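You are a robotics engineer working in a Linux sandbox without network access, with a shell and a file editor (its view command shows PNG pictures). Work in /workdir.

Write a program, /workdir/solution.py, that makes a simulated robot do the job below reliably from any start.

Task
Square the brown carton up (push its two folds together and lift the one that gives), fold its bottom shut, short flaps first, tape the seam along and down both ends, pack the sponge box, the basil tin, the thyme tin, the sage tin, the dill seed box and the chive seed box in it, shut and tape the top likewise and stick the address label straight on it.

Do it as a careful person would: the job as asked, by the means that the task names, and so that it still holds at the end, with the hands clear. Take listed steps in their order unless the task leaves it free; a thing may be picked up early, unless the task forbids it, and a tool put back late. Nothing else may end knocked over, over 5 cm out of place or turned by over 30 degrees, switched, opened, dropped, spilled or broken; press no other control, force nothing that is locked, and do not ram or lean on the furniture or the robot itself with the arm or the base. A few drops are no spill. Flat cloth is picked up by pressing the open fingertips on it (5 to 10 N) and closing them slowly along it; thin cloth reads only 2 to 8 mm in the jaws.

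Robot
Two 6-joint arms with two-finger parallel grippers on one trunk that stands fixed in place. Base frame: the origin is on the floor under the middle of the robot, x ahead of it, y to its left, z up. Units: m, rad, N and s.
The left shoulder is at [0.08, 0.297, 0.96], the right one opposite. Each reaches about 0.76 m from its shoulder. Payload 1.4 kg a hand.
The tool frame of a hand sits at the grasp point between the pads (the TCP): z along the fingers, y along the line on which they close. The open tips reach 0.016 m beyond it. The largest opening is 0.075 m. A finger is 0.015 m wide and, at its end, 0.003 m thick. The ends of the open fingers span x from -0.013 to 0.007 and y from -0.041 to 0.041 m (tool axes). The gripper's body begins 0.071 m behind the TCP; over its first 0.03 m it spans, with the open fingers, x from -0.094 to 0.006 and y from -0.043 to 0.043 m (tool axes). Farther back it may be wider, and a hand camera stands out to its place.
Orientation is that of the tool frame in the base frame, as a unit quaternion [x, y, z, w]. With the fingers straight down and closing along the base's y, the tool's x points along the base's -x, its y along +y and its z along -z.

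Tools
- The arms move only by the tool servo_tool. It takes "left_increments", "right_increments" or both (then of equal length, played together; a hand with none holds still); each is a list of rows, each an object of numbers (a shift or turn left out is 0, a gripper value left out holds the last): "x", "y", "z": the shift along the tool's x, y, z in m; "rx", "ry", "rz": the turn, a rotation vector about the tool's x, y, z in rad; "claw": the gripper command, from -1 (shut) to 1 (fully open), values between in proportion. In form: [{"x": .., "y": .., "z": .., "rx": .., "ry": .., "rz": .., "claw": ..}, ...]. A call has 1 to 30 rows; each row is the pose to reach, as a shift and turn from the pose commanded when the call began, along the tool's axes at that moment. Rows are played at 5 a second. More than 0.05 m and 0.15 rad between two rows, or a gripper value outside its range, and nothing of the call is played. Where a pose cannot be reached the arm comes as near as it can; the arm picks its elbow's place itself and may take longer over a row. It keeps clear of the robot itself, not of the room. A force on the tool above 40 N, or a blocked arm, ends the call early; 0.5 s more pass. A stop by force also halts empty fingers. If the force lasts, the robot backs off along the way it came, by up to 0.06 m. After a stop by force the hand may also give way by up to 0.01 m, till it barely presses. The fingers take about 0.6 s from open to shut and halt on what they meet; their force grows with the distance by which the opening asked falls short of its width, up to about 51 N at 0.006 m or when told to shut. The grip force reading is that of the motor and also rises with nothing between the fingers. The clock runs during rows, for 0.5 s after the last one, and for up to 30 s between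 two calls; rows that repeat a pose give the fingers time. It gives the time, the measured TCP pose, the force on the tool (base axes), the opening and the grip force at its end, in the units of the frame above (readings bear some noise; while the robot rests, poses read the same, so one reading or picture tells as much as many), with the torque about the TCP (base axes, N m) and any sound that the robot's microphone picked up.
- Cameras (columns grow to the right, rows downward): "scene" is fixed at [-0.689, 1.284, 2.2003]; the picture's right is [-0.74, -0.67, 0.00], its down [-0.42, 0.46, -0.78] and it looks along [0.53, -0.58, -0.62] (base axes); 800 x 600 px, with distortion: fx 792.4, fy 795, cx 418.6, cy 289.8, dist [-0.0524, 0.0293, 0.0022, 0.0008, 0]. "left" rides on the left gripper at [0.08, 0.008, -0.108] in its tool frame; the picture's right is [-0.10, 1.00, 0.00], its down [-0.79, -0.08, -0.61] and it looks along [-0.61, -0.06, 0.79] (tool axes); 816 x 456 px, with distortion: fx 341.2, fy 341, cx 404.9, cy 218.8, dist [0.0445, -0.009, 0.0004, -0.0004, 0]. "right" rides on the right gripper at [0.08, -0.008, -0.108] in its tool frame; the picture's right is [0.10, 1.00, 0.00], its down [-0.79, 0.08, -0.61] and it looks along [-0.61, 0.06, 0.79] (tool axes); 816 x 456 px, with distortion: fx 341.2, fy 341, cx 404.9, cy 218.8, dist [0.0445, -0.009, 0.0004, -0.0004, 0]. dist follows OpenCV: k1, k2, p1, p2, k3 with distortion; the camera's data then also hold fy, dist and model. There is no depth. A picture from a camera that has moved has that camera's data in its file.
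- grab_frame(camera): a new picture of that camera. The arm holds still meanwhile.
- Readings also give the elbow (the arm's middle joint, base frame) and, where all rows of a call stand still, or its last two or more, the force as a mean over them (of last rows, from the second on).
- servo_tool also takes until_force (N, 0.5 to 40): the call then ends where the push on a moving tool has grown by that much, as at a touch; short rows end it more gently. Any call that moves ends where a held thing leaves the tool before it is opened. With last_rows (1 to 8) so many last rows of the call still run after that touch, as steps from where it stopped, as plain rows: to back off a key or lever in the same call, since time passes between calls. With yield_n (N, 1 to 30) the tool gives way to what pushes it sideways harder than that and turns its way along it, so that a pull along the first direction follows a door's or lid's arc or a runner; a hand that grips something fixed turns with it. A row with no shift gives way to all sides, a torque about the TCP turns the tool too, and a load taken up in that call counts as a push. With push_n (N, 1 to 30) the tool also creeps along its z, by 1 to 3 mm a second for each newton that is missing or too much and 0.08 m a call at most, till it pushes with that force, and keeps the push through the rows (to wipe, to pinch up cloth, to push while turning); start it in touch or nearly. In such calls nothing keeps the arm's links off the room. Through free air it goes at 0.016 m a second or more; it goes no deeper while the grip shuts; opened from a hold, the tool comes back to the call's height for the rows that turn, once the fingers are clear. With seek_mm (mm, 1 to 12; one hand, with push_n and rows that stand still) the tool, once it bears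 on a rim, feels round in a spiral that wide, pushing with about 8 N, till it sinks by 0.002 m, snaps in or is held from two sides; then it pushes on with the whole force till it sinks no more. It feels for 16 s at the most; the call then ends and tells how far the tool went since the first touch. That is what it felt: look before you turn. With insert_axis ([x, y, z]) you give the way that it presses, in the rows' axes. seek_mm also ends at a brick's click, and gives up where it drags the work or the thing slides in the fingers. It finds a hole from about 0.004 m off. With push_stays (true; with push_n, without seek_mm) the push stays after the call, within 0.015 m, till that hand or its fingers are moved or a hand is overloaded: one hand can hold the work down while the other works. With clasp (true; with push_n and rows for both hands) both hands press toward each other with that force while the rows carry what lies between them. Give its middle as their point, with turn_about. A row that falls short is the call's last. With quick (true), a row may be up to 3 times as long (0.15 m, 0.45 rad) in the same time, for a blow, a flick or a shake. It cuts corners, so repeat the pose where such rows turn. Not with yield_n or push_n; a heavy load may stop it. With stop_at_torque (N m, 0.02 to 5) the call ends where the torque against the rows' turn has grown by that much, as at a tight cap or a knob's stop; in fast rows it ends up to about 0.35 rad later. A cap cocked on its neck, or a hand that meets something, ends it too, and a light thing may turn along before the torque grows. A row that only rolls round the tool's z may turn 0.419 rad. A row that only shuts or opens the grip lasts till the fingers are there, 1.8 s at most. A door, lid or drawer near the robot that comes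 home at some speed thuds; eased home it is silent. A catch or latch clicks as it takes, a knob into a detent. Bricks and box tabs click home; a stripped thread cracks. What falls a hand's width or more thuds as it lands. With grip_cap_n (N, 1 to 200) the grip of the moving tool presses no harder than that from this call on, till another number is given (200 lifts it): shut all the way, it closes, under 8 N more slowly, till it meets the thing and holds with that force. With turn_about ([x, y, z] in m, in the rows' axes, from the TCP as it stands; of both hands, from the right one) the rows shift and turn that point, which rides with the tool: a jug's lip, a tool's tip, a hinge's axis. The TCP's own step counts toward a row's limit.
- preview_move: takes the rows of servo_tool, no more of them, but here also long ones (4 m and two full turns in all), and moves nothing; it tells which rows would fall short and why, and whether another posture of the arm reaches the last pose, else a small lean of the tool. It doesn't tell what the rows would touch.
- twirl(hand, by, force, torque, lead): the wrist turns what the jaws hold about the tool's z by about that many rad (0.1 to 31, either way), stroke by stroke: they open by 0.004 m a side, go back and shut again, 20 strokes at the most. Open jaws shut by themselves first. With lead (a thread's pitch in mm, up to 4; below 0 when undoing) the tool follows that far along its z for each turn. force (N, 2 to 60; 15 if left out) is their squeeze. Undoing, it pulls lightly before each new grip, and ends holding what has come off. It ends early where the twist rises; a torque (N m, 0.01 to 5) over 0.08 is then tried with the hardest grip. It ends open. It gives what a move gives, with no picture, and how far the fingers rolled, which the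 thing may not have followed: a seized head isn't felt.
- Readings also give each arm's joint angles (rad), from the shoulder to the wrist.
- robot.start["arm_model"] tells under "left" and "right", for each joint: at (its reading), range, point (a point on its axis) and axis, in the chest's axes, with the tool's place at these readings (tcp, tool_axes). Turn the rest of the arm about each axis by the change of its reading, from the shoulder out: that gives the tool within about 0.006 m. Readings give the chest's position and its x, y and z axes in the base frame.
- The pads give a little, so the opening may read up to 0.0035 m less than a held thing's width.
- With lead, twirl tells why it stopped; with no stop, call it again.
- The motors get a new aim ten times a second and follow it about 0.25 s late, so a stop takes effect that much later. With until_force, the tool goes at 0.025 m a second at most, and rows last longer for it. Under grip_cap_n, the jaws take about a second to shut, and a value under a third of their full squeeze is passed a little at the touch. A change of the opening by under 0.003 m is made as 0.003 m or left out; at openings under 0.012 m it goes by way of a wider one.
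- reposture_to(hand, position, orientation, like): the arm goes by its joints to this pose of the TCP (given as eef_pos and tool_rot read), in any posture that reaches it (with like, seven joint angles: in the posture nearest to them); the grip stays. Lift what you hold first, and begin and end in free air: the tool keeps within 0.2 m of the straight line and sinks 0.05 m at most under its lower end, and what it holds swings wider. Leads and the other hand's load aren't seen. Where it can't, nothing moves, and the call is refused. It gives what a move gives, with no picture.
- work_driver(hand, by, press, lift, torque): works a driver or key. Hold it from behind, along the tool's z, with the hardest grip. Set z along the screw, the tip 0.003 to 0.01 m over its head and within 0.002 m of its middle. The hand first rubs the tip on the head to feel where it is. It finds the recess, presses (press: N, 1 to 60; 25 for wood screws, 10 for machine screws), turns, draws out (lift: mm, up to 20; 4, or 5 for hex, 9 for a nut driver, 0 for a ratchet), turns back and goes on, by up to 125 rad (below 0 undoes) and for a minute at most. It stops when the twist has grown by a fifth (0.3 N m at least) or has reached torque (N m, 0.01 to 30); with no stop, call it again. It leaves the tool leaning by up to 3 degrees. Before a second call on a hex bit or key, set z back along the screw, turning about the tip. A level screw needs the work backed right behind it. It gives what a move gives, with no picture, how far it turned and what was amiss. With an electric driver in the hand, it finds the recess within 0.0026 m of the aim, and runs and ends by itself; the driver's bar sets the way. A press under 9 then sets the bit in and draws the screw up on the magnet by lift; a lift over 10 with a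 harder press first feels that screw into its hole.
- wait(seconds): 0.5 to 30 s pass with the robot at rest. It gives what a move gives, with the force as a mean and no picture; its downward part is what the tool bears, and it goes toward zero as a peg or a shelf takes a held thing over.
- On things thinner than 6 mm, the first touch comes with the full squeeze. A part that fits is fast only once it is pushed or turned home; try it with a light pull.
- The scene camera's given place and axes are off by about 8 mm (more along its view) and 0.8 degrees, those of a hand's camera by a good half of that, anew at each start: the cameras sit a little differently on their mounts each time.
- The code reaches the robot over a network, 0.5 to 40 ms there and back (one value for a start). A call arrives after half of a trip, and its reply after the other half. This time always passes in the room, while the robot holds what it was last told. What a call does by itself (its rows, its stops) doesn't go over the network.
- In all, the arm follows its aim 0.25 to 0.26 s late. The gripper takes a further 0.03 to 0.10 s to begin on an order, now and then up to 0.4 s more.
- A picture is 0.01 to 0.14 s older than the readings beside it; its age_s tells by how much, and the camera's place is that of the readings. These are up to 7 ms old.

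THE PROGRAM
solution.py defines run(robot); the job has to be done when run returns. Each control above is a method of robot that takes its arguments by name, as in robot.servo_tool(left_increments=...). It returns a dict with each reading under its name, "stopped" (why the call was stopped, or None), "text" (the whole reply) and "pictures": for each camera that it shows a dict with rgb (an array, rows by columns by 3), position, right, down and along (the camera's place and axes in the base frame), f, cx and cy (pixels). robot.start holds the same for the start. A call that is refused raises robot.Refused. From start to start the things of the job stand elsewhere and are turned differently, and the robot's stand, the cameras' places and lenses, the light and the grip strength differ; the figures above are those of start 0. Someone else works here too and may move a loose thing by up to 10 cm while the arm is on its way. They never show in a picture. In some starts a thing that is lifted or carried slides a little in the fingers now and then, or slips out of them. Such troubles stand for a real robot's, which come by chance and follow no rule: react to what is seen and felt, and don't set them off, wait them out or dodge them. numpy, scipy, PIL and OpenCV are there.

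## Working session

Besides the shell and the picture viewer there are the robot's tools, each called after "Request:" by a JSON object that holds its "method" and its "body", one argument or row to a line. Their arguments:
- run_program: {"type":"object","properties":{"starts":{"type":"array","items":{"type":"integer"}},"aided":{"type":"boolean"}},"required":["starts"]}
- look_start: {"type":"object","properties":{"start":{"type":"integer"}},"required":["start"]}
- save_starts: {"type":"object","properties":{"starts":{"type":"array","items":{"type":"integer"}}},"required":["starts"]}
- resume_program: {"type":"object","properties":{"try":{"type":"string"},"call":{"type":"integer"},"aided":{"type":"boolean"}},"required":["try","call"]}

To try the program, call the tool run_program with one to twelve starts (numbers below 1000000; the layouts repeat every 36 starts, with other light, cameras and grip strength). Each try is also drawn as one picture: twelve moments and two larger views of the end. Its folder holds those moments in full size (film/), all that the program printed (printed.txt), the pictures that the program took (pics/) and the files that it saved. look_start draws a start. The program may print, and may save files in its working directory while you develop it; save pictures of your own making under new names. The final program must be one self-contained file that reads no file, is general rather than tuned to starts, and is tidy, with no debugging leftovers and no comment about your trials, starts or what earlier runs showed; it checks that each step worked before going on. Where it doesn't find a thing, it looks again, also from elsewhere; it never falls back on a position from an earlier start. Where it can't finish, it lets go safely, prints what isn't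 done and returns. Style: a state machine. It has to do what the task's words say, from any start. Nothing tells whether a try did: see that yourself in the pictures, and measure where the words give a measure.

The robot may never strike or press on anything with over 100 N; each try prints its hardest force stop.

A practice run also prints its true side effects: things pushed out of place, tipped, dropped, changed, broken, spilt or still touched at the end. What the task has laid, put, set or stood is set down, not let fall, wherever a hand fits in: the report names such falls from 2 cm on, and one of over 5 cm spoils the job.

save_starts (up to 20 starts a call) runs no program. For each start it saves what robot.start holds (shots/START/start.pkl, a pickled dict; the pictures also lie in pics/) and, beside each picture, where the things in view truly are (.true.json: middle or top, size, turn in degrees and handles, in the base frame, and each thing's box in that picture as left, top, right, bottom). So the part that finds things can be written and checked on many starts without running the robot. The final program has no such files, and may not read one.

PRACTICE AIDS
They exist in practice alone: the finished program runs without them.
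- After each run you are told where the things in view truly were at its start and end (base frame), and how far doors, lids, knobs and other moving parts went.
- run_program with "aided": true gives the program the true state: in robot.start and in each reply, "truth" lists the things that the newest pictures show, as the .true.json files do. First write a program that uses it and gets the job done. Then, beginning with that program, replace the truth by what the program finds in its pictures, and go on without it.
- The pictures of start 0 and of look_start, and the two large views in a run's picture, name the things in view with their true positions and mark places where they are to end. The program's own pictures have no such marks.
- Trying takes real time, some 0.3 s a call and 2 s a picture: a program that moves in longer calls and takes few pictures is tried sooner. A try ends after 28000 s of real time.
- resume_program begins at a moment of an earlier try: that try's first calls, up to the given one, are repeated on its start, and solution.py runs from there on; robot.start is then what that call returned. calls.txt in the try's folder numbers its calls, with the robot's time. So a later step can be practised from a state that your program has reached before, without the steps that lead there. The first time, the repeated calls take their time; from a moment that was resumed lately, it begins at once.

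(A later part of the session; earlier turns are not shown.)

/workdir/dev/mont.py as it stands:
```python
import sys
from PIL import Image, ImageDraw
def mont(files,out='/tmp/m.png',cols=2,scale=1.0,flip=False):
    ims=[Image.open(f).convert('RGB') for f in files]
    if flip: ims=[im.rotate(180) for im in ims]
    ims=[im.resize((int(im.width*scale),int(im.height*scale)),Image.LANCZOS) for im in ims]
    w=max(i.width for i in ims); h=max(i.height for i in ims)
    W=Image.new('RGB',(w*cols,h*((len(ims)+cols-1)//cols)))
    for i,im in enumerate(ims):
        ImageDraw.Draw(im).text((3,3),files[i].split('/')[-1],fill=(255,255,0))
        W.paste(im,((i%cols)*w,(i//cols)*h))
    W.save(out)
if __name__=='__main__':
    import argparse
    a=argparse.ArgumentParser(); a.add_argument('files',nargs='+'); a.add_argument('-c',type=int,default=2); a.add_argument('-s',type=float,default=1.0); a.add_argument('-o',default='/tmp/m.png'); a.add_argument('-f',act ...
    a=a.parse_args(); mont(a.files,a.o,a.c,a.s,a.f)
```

```bash
cd /workdir; cat > dev/lib.py <<'EOF'
import numpy as np, time, cv2
from scipy.spatial.transform import Rotation as Rot
np.set_printoptions(precision=4, suppress=True, linewidth=200)
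HANDS=('left','right')
SIDE={'left':-1.0,'right':1.0}
TABLE=0.74
def rv(v): return Rot.from_rotvec(v).as_matrix()
def logr(R): return Rot.from_matrix(R).as_rotvec()
def Rz(a): c,s=np.cos(a),np.sin(a); return np.array([[c,-s,0],[s,c,0],[0,0,1.]])
def Ry(a): c,s=np.cos(a),np.sin(a); return np.array([[c,0,s],[0,1.,0],[-s,0,c]])
def Rx(a): c,s=np.cos(a),np.sin(a); return np.array([[1.,0,0],[0,c,-s],[0,s,c]])
DOWN=np.diag([-1.,1.,-1.])
rad=np.radians; deg=np.degrees
def V(*a): return np.array(a,float)
def unit(v): v=np.asarray(v,float); return v/np.linalg.norm(v)
def pose(p=(0,0,0),R=np.eye(3)):
    T=np.eye(4); T[:3,:3]=R; T[:3,3]=p; return T
def inv(T): return pose(-T[:3,:3].T@T[:3,3],T[:3,:3].T)
def apply(T,P): return np.asarray(P,float)@T[:3,:3].T+T[:3,3]
def shifted(T,d): return pose(T[:3,3]+d,T[:3,:3])
def blend(A,B,t): return pose(A[:3,3]+(B[:3,3]-A[:3,3])*t,A[:3,:3]@rv(logr(A[:3,:3].T@B[:3,:3])*t))
def aim(z,x):
    z=unit(z); x=unit(np.asarray(x,float)-z*np.dot(z,x)); return np.column_stack([x,np.cross(z,x),z])
LIM=np.array([[-2.58,3.02],[-1.536,2.06],[0.035,3.054],[-1.536,1.536],[0.035,3.107],[-2.06,2.06]])
TIP=V(0.044,0,0.1663)
def chain(h,q):
    s=SIDE[h]; A=Rz(s*q[0]); b=V(0.06,-0.3*s,0.96)
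    sh=b+A@V(0.02,0,0); el=sh+A@Ry(q[1])@V(0,0,0.264); fa=el+A@Ry(q[1]+q[2])@V(-0.06,0,0.245)
    B=A@Ry(q[1]+q[2]+q[3]); w=fa+B@V(0,0,0.074); R=B@Rx(s*(q[4]-np.pi/2))@Rz(s*q[5])
    return [sh,el,fa,w],B,pose(w+R@TIP,R)
def fk(h,q): return chain(h,q)[2]
def ik(h,T):
    s=SIDE[h]; R=T[:3,:3]; w=T[:3,3]-R@TIP-V(0.06,-0.3*s,0.96)
    a=np.arctan2(w[1],w[0]); M=Rz(-a)@R
    b=np.arcsin(np.clip(-M[1,2],-1,1)); pitch=np.arctan2(M[0,2],M[2,2])
    if pitch<-1: pitch+=2*np.pi
    roll=np.arctan2(M[1,0],M[1,1])
    r=np.hypot(w[0],w[1])-0.02-0.074*np.sin(pitch); z=w[2]-0.074*np.cos(pitch)
    l1,l2=0.264,np.hypot(0.06,0.245); d=np.hypot(r,z)
    bend=np.arccos(np.clip((d*d-l1*l1-l2*l2)/(2*l1*l2),-1,1))
    q2=np.arctan2(r,z)-np.arctan2(l2*np.sin(bend),l1+l2*np.cos(bend)); q3=bend+np.arctan2(0.06,0.245)
    q=V(s*a,q2,q3,pitch-q2-q3,s*b+np.pi/2,s*roll)
    margin=min((q-LIM[:,0]).min(),(LIM[:,1]-q).min(),(l1+l2-0.002-d)*10)
    return q,margin
def room(h,T): return ik(h,T)[1]
class Rig:
    def __init__(s,robot):
        s.robot=robot; s.r=robot.start; s.truth={}; s.note(s.r)
        s.cmd={h:s.at(h) for h in HANDS}
    def note(s,r):
        for t in r.get('truth') or []: s.truth[t['name']]=t
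    def take(s,r): s.r=r; s.note(r); return r
    def at(s,h): return pose(s.r[h+'_eef_pos'],Rot.from_quat(s.r[h+'_tool_rot']).as_matrix())
    def q(s,h): return np.delete(np.array(s.r[h+'_joint angles']),2)
    def force(s,h): return np.array(s.r[h+'_contact_force'])
    def width(s,h): return s.r[h+'_gripper_width']
    def pic(s,c):
        r=s.robot.grab_frame(camera=c); s.note(r); return r['pictures'][c]
    def play(s,rows,**k):
        """rows: list of {hand:(T,claw)}"""
        for a in range(0,len(rows),30):
            part=rows[a:a+30]; args={}
            for h in part[0]:
                C=inv(s.cmd[h]); out=[]
                for row in part:
                    D=C@row[h][0]; o=dict(zip(('x','y','z','rx','ry','rz'),map(float,[*D[:3,3],*logr(D[:3,:3])])))
                    if row[h][1] is not None: o['claw']=float(row[h][1])
                    out.append(o)
                args[h+'_increments']=out
            r=s.take(s.robot.servo_tool(**args,**k))
            odd=[f'{x}: {r[x]}' for x in r if 'reach' in x or 'short' in x]
            if r['stopped'] or odd:
                print('  STOP',r['clock'],r['stopped'],odd)
                for h in part[0]: s.cmd[h]=s.at(h)
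                return False
            for h in part[0]: s.cmd[h]=part[-1][h][0]
        return True
    def go(s,left=None,right=None,v=0.15,w=0.6,claw=None,dwell=0,joint=False,**k):
        tg={h:(t if isinstance(t,list) else [t]) for h,t in zip(HANDS,(left,right)) if t is not None}
        if not isinstance(claw,dict): claw={h:claw for h in tg}
        cur={h:s.cmd[h] for h in tg}; rows=[]
        for i in range(max(map(len,tg.values()))):
            nx={h:tg[h][min(i,len(tg[h])-1)] for h in tg}
            for h in tg:
                if room(h,nx[h])<0: print('  UNREACHABLE',h,nx[h][:3,3],ik(h,nx[h]))
            n=1
            while True:
                seg=[]
                for j in range(n+1):
                    seg.append({h:(fk(h,ik(h,cur[h])[0]*(1-j/n)+ik(h,nx[h])[0]*j/n) if joint and 0<j<n else blend(cur[h],nx[h],j/n),claw.get(h)) for h in tg})
                worst=max(max(np.linalg.norm(a[h][0][:3,3]-b[h][0][:3,3])/(v*0.2),np.linalg.norm(logr(a[h][0][:3,:3].T@b[h][0][:3,:3]))/(w*0.2)) for a,b in zip(seg,seg[1:]) for h in tg)
                if worst<=1.0001: break
                n=max(n+1,int(np.ceil(n*worst-1e-3)))
            rows+=seg[1:]; cur=nx
        return s.play(rows+[rows[-1]]*dwell,**k)
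    def claw(s,h,c,n=3,**k): return s.play([{h:(s.cmd[h],c)}]*n,**k)
    def show(s,tag='',hands=HANDS):
        for h in hands:
            T=s.at(h); C=s.cmd[h]
            print(f"{tag} t={s.r['clock']} {h} p={T[:3,3]} err={np.round((T[:3,3]-C[:3,3])*1e3,1)} rot={np.round(deg(logr(T[:3,:3]@C[:3,:3].T)),1)} F={s.force(h)} w={s.width(h)} g={s.r[h+'_grasp_force']}", s.r.get('sound',''))
EOF
cat > dev/mk.sh <<'EOF'
#!/bin/bash
cd /workdir; cat dev/lib.py "$@" > solution.py
EOF
chmod +x dev/mk.sh
cat > dev/e1.py <<'EOF'
def lookat(h,eye,target,up=V(0,0,1)):
    f=unit(V(*target)-V(*eye)); 
    Rc=aim(f,np.cross(up,f))   # x right,y down(upside-down camera), z along
    sg=SIDE[h]
    M=aim([-0.609,0.06*sg,0.791],[0.097*sg,0.995,0])
    return pose(eye,Rc)@inv(pose([0.08,-0.008*sg,-0.108],M))
def run(robot):
    g=Rig(robot)
    for h in HANDS: print(g.q(h),ik(h,g.at(h)))
    print(robot.preview_move(right_increments=[{'x':-0.1}])['text'])
    print(robot.preview_move(right_increments=[{'x':-0.6}])['text'])
    L=V(*g.truth['address label']['centre'])
    G=V(L[0]+0.05,L[1]+0.12,0.78)
    g.go(left=pose([0.25,0.45,1.0],DOWN),joint=True); g.show()
    for eye,t,up in [(G+V(-0.1,0,0.28),G,V(1,0,0)),(G+V(-0.2,0.0,0.2),G,V(1,0,0)),(G+V(-0.0,0,0.24),G+V(0.06,0,0),V(1,0,0)),(G+V(0.0,0.2,0.15),G+V(0.06,0,0.05),V(0,0,1)),(G+V(-0.25,0.1,0.1),G+V(0.0,0,0.05),V(0,0,1)),(L+V(-0.15,0,0.15),L,V(1,0,0)),(L+V(-0.22,0,0.02),L,V(0,0,1))]:
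        T=lookat('right',eye,t,up); print(T[:3,3],ik('right',T))
        if room('right',T)>0 and T[2,3]>0.86:
            g.go(right=T,joint=True,dwell=1); g.show('',['right']); g.pic('right')
    g.pic('scene')
EOF
dev/mk.sh dev/e1.py
```

```text
(no output)
```

Request:
{"method": "run_program", "body": {
  "starts": [13],
  "aided": true
}}

```text
start 13: the program ran to its end; ended at 11 s after 10 calls; force stops 0; side effects: none; picture: runs/003_start13/film.png
truly, at the start (base frame, m): brown carton middle [0.397, 0.074, 0.742], turned -80.0 degrees; sponge box middle [0.458, 0.271, 0.77], turned 175.0 degrees; brown carton inside top [0.353, 0.067, 0.818], turned -80.0 degrees; basil tin middle [0.385, 0.453, 0.765], turned 164.0 degrees; thyme tin middle [0.373, 0.366, 0.765], turned 172.0 degrees; sage tin middle [0.361, 0.279, 0.765], turned -180.0 degrees; dill seed box middle [0.482, 0.442, 0.761], turned 169.0 degrees; chive seed box middle [0.471, 0.36, 0.761], turned 172.0 degrees; address label middle [0.402, -0.449, 0.824], turned -90.0 degrees; brown carton front bottom flap middle [0.309, 0.059, 0.742], turned to 0.0 degrees (shut 90.0, open 0.0); brown carton left bottom flap middle [0.307, 0.094, 0.748], turned to 0.0 degrees (shut 90.0, open 0.0); brown carton back bottom flap middle [0.334, -0.089, 0.751], turned to 0.0 degrees (shut 90.0, open 0.0); goods board middle [0.423, 0.359, 0.744], turned 172.0 degrees; brown carton left wall middle [0.391, 0.109, 0.748], turned to 2.0 degrees (shut 90.0, open 0.0); brown carton back wall middle [0.422, -0.074, 0.751], turned to 178.0 degrees (shut 90.0, open 0.0); brown carton left top flap middle [0.474, 0.123, 0.748], turned to 0.0 degrees (shut 90.0, open 0.0)
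truly, at the end (base frame, m): brown carton middle [0.397, 0.074, 0.742], turned -80.0 degrees; sponge box middle [0.458, 0.271, 0.77], turned 175.0 degrees; brown carton inside top [0.353, 0.067, 0.818], turned -80.0 degrees; basil tin middle [0.385, 0.453, 0.765], turned 164.0 degrees; thyme tin middle [0.373, 0.366, 0.765], turned 172.0 degrees; sage tin middle [0.361, 0.279, 0.765], turned -180.0 degrees; dill seed box middle [0.482, 0.442, 0.761], turned 169.0 degrees; chive seed box middle [0.471, 0.36, 0.761], turned 172.0 degrees; address label middle [0.402, -0.449, 0.824], turned -90.0 degrees; label feeder middle [0.428, -0.449, 0.786], turned -90.0 degrees; tape board middle [0.407, -0.381, 0.744], turned -90.0 degrees; green tape gun middle [0.407, -0.313, 0.778], turned 0.0 degrees; goods board middle [0.423, 0.359, 0.744], turned 172.0 degrees; brown carton right bottom flap middle [0.344, -0.123, 0.744], turned to -0.0 degrees (shut 90.0, open 0.0); brown carton right wall middle [0.428, -0.109, 0.744], turned to 2.0 degrees (shut 90.0, open 0.0); brown carton back bottom flap middle [0.334, -0.089, 0.751], turned to 0.0 degrees (shut 90.0, open 0.0)
truly, parts that move: brown carton front bottom flap turns from 90 (shut) to 0 (open) degrees: 0 at the start, 0 to 0 on the way, 0 at the end; brown carton left bottom flap turns from 90 (shut) to 0 (open) degrees: 0 at the start, 0 to 0 on the way, 0 at the end; brown carton back bottom flap turns from 90 (shut) to 0 (open) degrees: 0 at the start, 0 to 0 on the way, 0 at the end; brown carton left wall turns from 90 (shut) to 0 (open) degrees: 2 at the start, 2 to 2 on the way, 2 at the end; brown carton back wall turns from 90 (shut) to 0 (open) degrees: 178 at the start, 178 to 178 on the way, 178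 at the end; brown carton left top flap turns from 90 (shut) to 0 (open) degrees: 0 at the start, 0 to 0 on the way, 0 at the end; brown carton front top flap turns from 90 (shut) to 0 (open) degrees: 0 at the start, 0 to 0 on the way, 0 at the end; brown carton back top flap turns from 90 (shut) to 0 (open) degrees: 0 at the start, 0 to 0 on the way, 0 at the end
[-0.201  0.124  1.752  1.265  1.576 -0.204] (array([-0.1999,  0.1229,  1.7513,  1.2643,  1.5763, -0.2059]), np.float64(0.27172480233823193))
[0.89  0.541 1.187 1.403 1.562 0.887] (array([0.8905, 0.5413, 1.1882, 1.4028, 1.5632, 0.8866]), np.float64(0.13320934992941247))
right hand would fall short: row 1 (row 1: joint 4 at its end (1 is at the shoulder); short by 0.041 m and 0.0 rad; no clear posture reaches the last pose from here; it does with the tool turned by [0.262, 0.0, 0.0] rad about the base axes)
right hand would fall short: row 1 (row 1: joint 4 at its end (1 is at the shoulder); short by 0.541 m and 0.0 rad; no clear posture reaches the last pose from here)
 t=1.4 left p=[0.2515 0.4491 0.9989] err=[ 1.5 -0.9 -1.1] rot=[ 0.1 -0.   0.2] F=[4.  3.3 1.4] w=0.075 g=0.0 
 t=1.4 right p=[0.2727 0.0192 0.9665] err=[0.  0.1 0. ] rot=[0. 0. 0.] F=[-0.6 -0.7 -0.3] w=0.075 g=0.1 
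[ 0.3949 -0.3289  0.9324] (array([-0.0771,  0.751 ,  1.0827,  1.6225,  1.5952,  0.0242]), np.float64(-0.08646931776435896))
[ 0.3454 -0.3289  0.883 ] (array([-0.1071,  0.1744,  2.0143,  0.8266,  1.5578, -0.0087]), np.float64(0.7093807774858827))
 t=5.0 right p=[ 0.3445 -0.33    0.8827] err=[-0.9 -1.1 -0.3] rot=[-0.1  0.3 -0.4] F=[ 4.4 -0.2  1.3] w=0.075 g=0.0 
[ 0.4822 -0.3289  0.8888] (array([-0.0624,  1.3323,  0.2402,  1.9819,  1.5964,  0.0404]), np.float64(-0.44589394450991016))
[ 0.4867 -0.2442  0.8696] (array([0.2116, 0.6252, 1.4352, 1.0417, 2.0349, 1.5793]), np.float64(0.4806745617739716))
 t=8.2 right p=[ 0.4857 -0.2429  0.8704] err=[-1.   1.3  0.8] rot=[ 0.5 -0.1  0. ] F=[-4.8 -0.8  0.4] w=0.075 g=0.1 
[ 0.3245 -0.2779  0.853 ] (array([ 0.243 , -0.274 ,  2.7121,  0.0766,  1.9706,  0.5901]), np.float64(0.34190587328641087))
[ 0.3454 -0.4489  0.877 ] (array([-0.4615,  0.3076,  1.8705,  0.8495,  1.5148, -0.3607]), np.float64(0.6864899298159131))
 t=11.4 right p=[ 0.3432 -0.4492  0.8745] err=[-2.2 -0.3 -2.5] rot=[-0.3  0.5 -0.4] F=[ 3.8 -2.1 -0.1] w=0.075 g=0.1 
[ 0.3158 -0.4489  0.8293] (array([-0.7514, -0.0231,  2.6938, -0.1954,  1.0477, -0.4689]), np.float64(0.3601845387785012))
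```

```bash
cd /workdir; ls runs/003_start13/pics; python3 dev/mont.py -f runs/003_start13/pics/0{0[1-9],1?}_right.png -s 1.0 2>&1 | tail -1;  python3 dev/mont.py -f $(ls runs/003_start13/pics/*_right.png | tail -n +2) -s 1.0
```

```text
000_left.json
000_left.png
000_right.json
000_right.png
000_scene.json
000_scene.png
005_right.json
005_right.png
008_right.json
008_right.png
011_right.json
011_right.png
012_scene.json
012_scene.png
```

View /tmp/m.png

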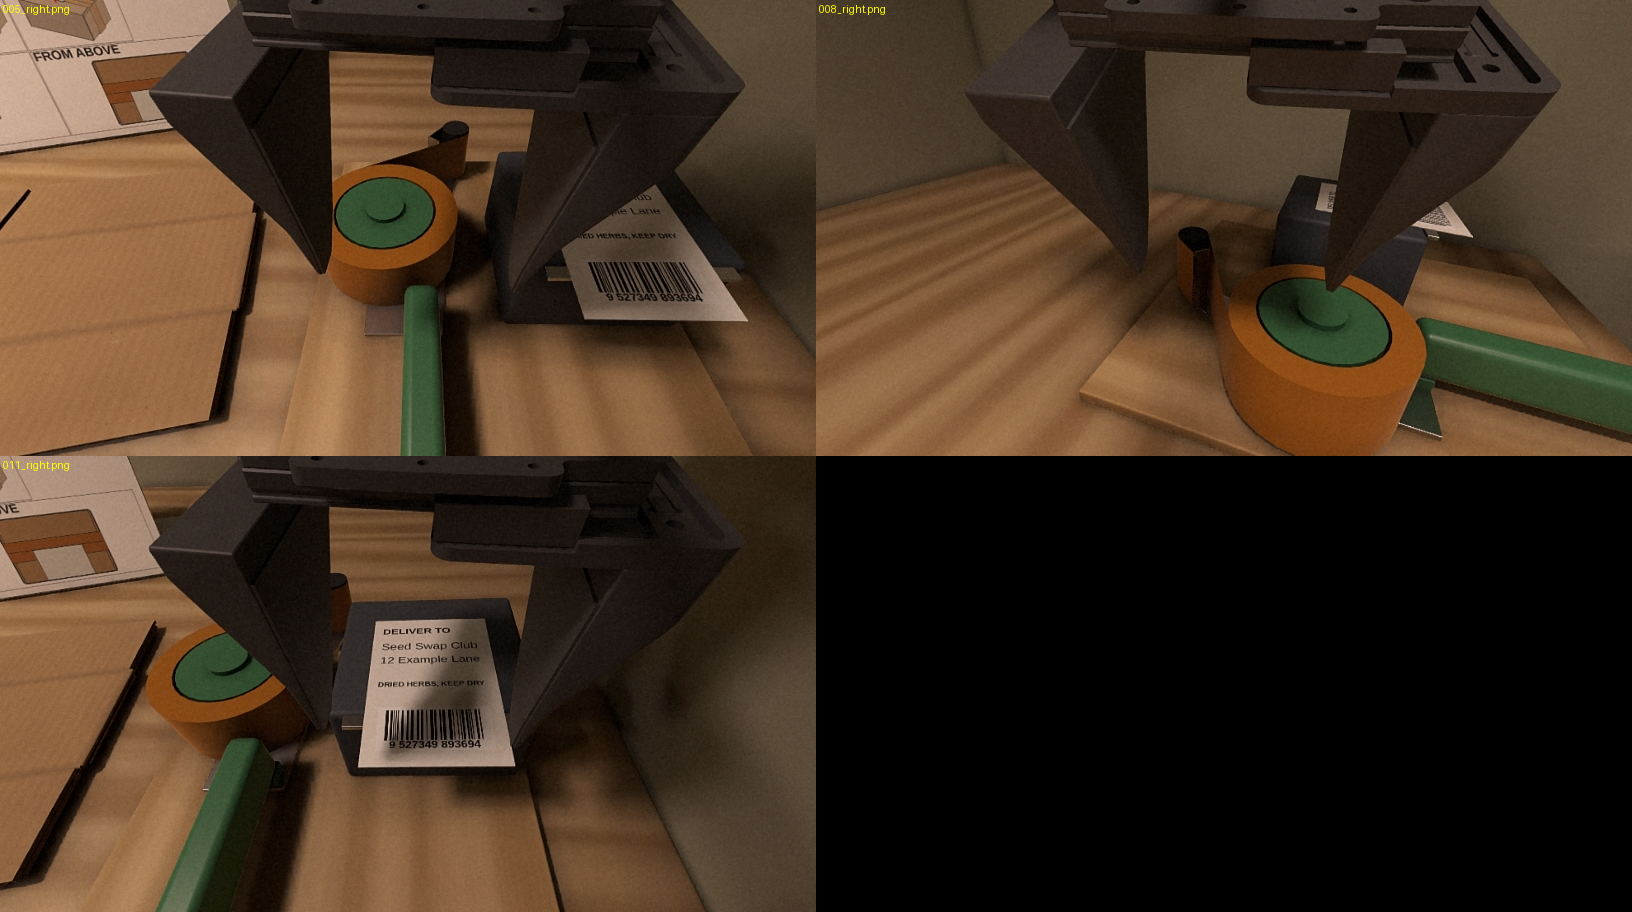

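View /workdir/runs/003_start13/film.png

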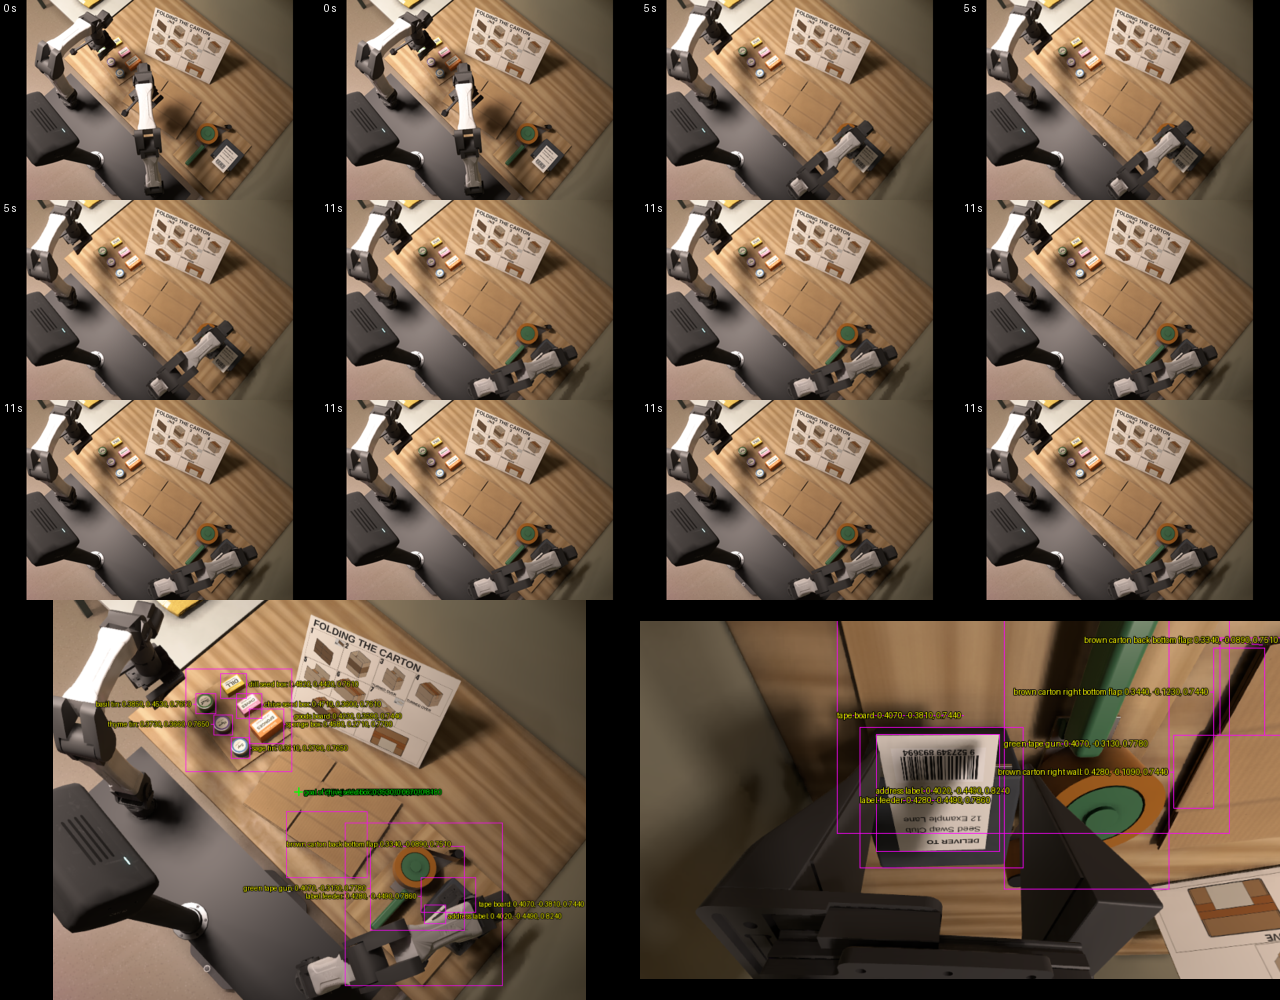

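```bash
cd /workdir; python3 -c "
from PIL import Image, ImageEnhance
import numpy as np
def crop(f,box,s,flip=True):
    im=Image.open(f).convert('RGB')
    if flip: im=im.rotate(180)
    im=im.crop(box); a=(np.array(im)/255.)**0.6
    return Image.fromarray((a*255).astype('uint8')).resize((im.width*s,im.height*s),Image.BICUBIC)
a=crop('runs/003_start13/pics/005_right.png',(320,110,500,350),4)
b=crop('runs/003_start13/pics/008_right.png',(330,210,450,380),5)
c=crop('runs/003_start13/pics/012_scene.png',(540,340,700,520),5,False)
W=Image.new('RGB',(2120,960)); W.paste(a,(0,0)); W.paste(b,(720,0)); W.paste(c,(1320,0)); W.save('/tmp/m.png')
"
```

```text
(no output)
```

View /tmp/m.png

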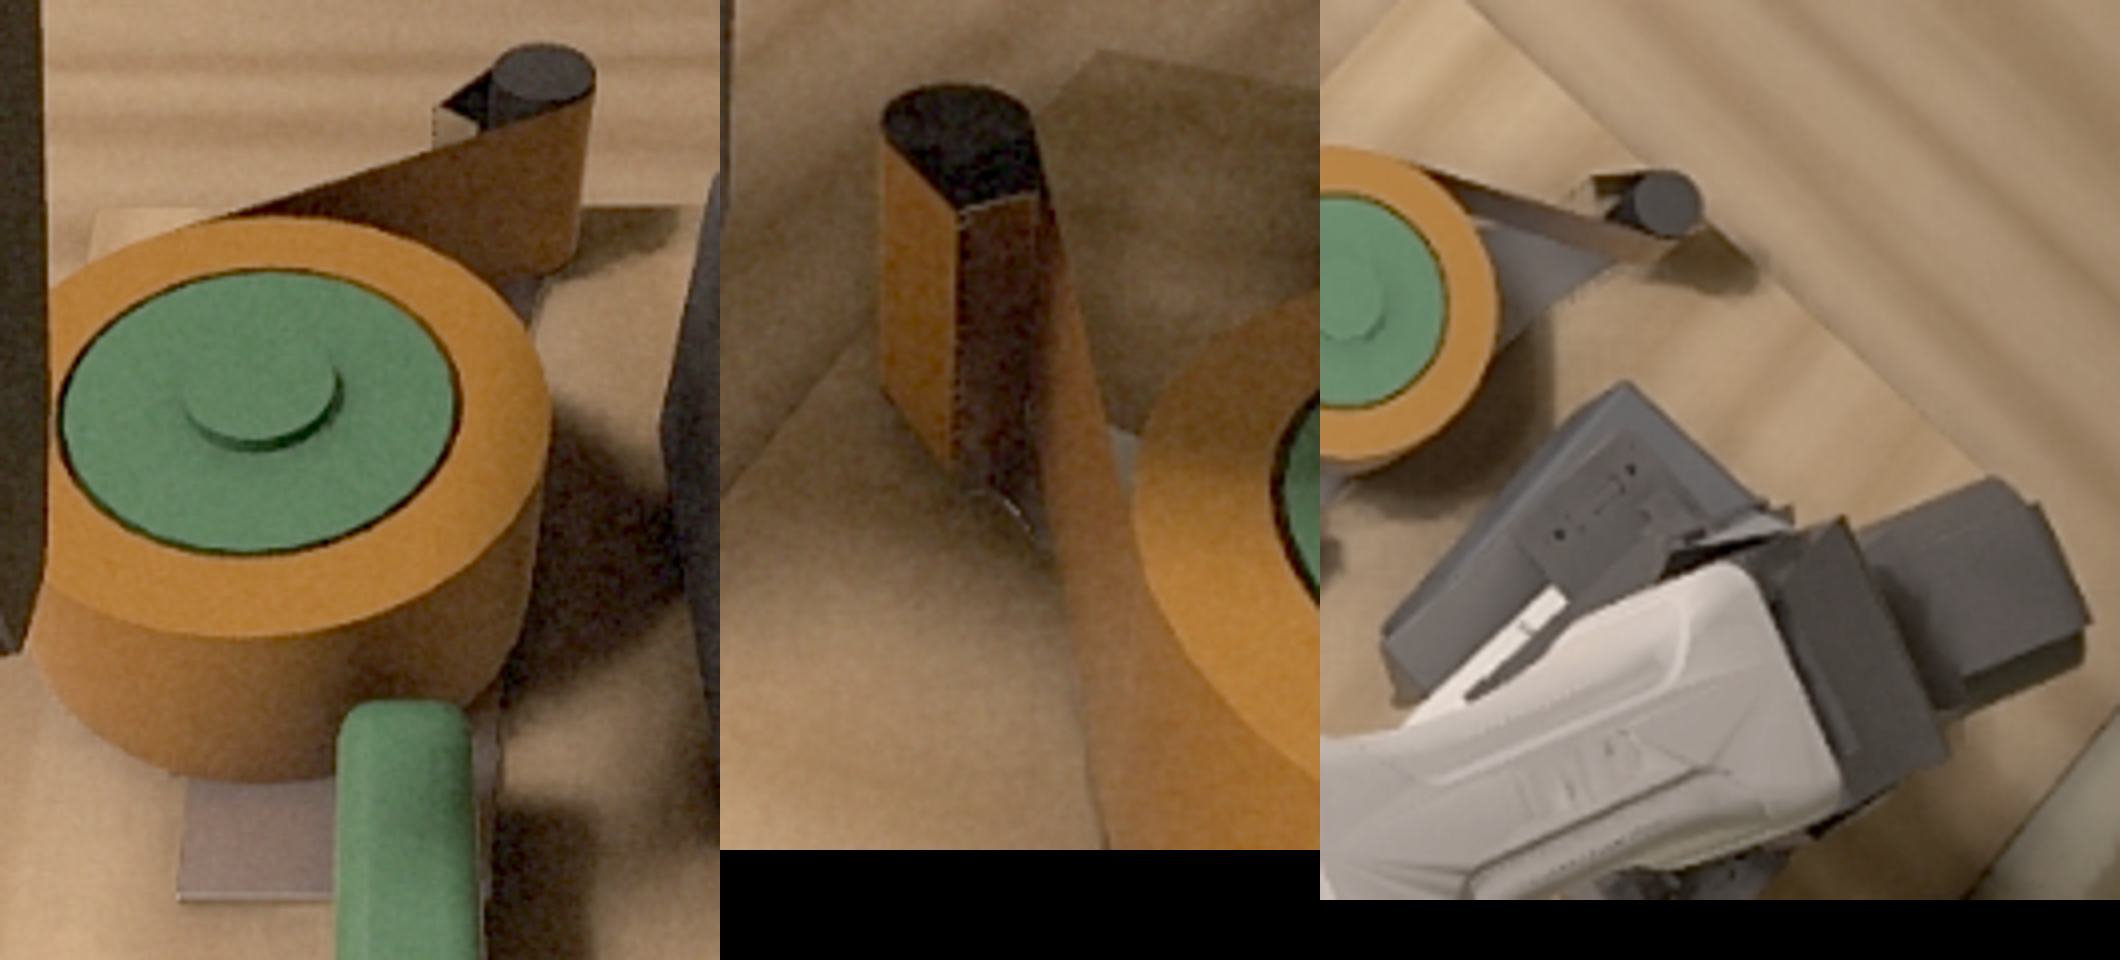

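```bash
cd /workdir; cat > dev/vis.py <<'EOF'
import json,numpy as np,cv2
from PIL import Image
def load(f):
    d=json.load(open(f.replace('.png','.json'))); d={k:(np.array(v) if isinstance(v,list) else v) for k,v in d.items()}
    d['rgb']=np.array(Image.open(f).convert('RGB')); return d
def proj(p,P):
    R=np.array([p['right'],p['down'],p['along']]); c=(np.asarray(P)-p['position'])@R.T
    x,y=c[...,0]/c[...,2],c[...,1]/c[...,2]; k1,k2,p1,p2,k3=p['dist']; r=x*x+y*y; g=1+k1*r+k2*r*r+k3*r**3
    return np.stack([p['cx']+p['f']*(x*g+2*p1*x*y+p2*(r+2*x*x)),p['cy']+p['fy']*(y*g+p1*(r+2*y*y)+2*p2*x*y)],-1)
def ray(p,uv):
    K=np.array([[p['f'],0,p['cx']],[0,p['fy'],p['cy']],[0,0,1]])
    n=cv2.undistortPoints(np.array(uv,float).reshape(-1,1,2),K,p['dist']).reshape(-1,2)
    return np.c_[n,np.ones(len(n))]@np.array([p['right'],p['down'],p['along']])
def onz(p,uv,z):
    d=ray(p,uv); return p['position']+d*((z-p['position'][2])/d[:,2])[:,None]
def ortho(p,c,z,half=(0.16,0.1),res=0.0004,yaw=0,grid=0.02,gam=0.6):
    a=np.arange(half[0],-half[0],-res); b=np.arange(half[1],-half[1],-res); A,B=np.meshgrid(a,b,indexing='ij')
    P=np.stack([c[0]+A*np.cos(yaw)-B*np.sin(yaw),c[1]+A*np.sin(yaw)+B*np.cos(yaw),A*0+z],-1)
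    uv=proj(p,P).astype('f4'); im=cv2.remap(p['rgb'],uv[...,0],uv[...,1],cv2.INTER_CUBIC)
    im=((im/255.)**gam*255).astype('uint8').copy()
    if grid:
      for g in np.arange(-20,21)*grid:
        i=int(round((half[0]-g)/res)); j=int(round((half[1]-g)/res))
        if 0<=i<len(a): im[i,::3]=(0,255,255); cv2.putText(im,'%d'%round(g*1e3),(2,i),0,0.35,(255,255,255))
        if 0<=j<len(b): im[::3,j]=(0,255,255); cv2.putText(im,'%d'%round(g*1e3),(j,10),0,0.35,(255,255,255))
    return im
EOF
cat > /tmp/k.py <<'EOF'
import sys; sys.path.insert(0,'dev')
from vis import *
ims=[]
for f in ['012_scene','005_right']:
    p=load(f'runs/003_start13/pics/{f}.png')
    ims.append(ortho(p,(0.407,-0.313),0.803,half=(0.17,0.09),res=0.00035))
p=load('shots/12/pics/000_scene.png'); 
Image.fromarray(np.hstack(ims)).save('/tmp/m.png')
EOF
python3 /tmp/k.py
```

```text
(no output)
```

View /tmp/m.png

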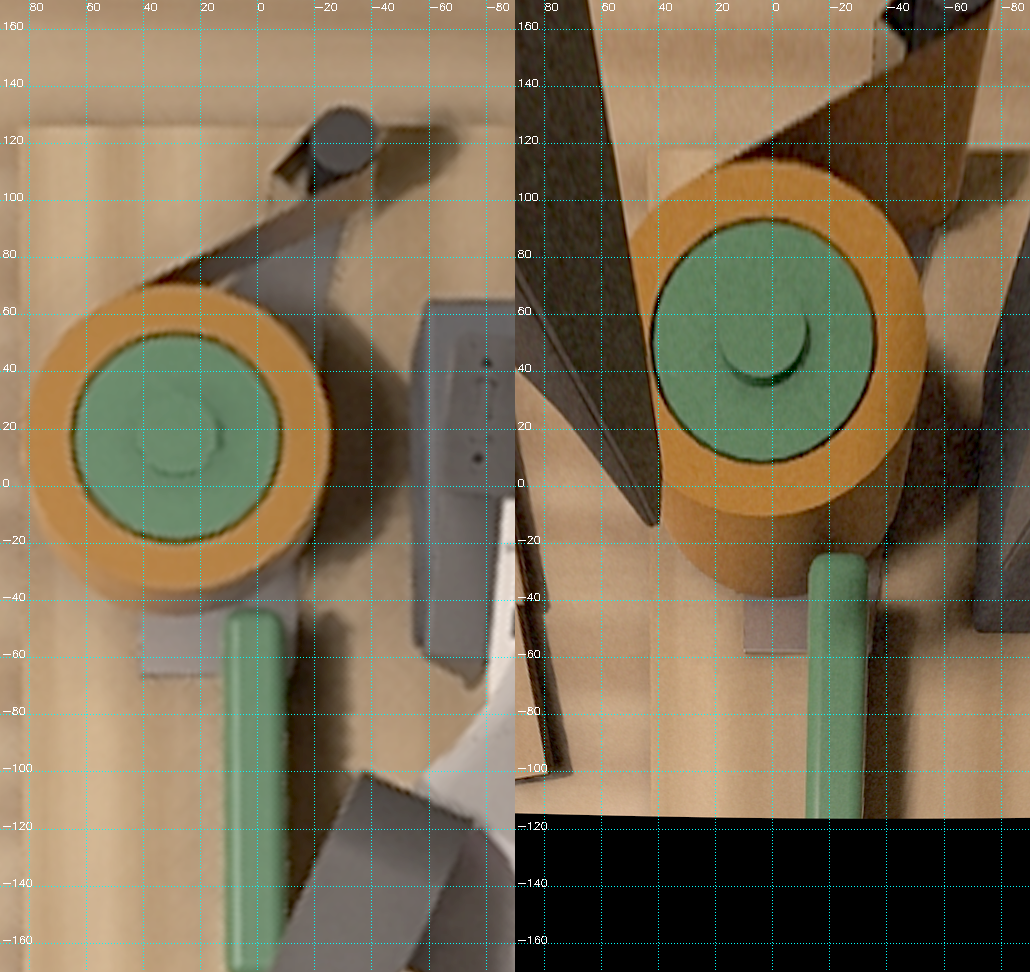

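```bash
cd /workdir; cat >> dev/lib.py <<'EOF'
def mount(h):
    sg=SIDE[h]; return pose([0.08,-0.008*sg,-0.1077],aim([-0.609,0.059*sg,0.791],[0.097*sg,0.9953,0]))
def lookat(h,eye,target,up=V(0,0,1)):
    f=unit(V(*target)-V(*eye))
    return pose(eye,aim(f,np.cross(up,f)))@inv(mount(h))
EOF
cat > dev/e2.py <<'EOF'
import pickle
def run(robot):
    g=Rig(robot); rng=np.random.default_rng(1); log=[]
    park={'left':pose([0.15,0.58,1.0],Rz(0.8)@DOWN),'right':pose([0.15,-0.58,1.0],Rz(-0.8)@DOWN)}
    for h,o in (('left','right'),('right','left')):
        g.go(**{o:park[o]},joint=True)
        n=0
        while n<22:
            p=V(rng.uniform(0.3,0.55),rng.uniform(-0.1,0.4) if h=='left' else rng.uniform(-0.35,0.15),rng.uniform(0.9,1.1))
            R=rv(rng.normal(0,0.45,3))@Ry(-0.45)@DOWN
            T=pose(p,R); C=T@mount(h)
            d=unit(V(0.6,0.12,0.8)-C[:3,3])
            if room(h,T)<0.15 or d@C[:3,2]<0.88: continue
            n+=1
            g.go(**{h:T},joint=True,dwell=2); g.show('',[h])
            pic=g.pic(h); log.append((h,T,g.at(h),g.q(h),pic))
    g.pic('scene')
    pickle.dump((log,g.truth),open('cal.pkl','wb'))
    for t in g.truth.values():
        if 'gun' in t['name'] or 'label' in t['name'] or 'board' in t['name'] or not any(k in t['name'] for k in ['carton',' tin','box']): print(t)
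EOF
dev/mk.sh dev/e2.py
```

```text
(no output)
```

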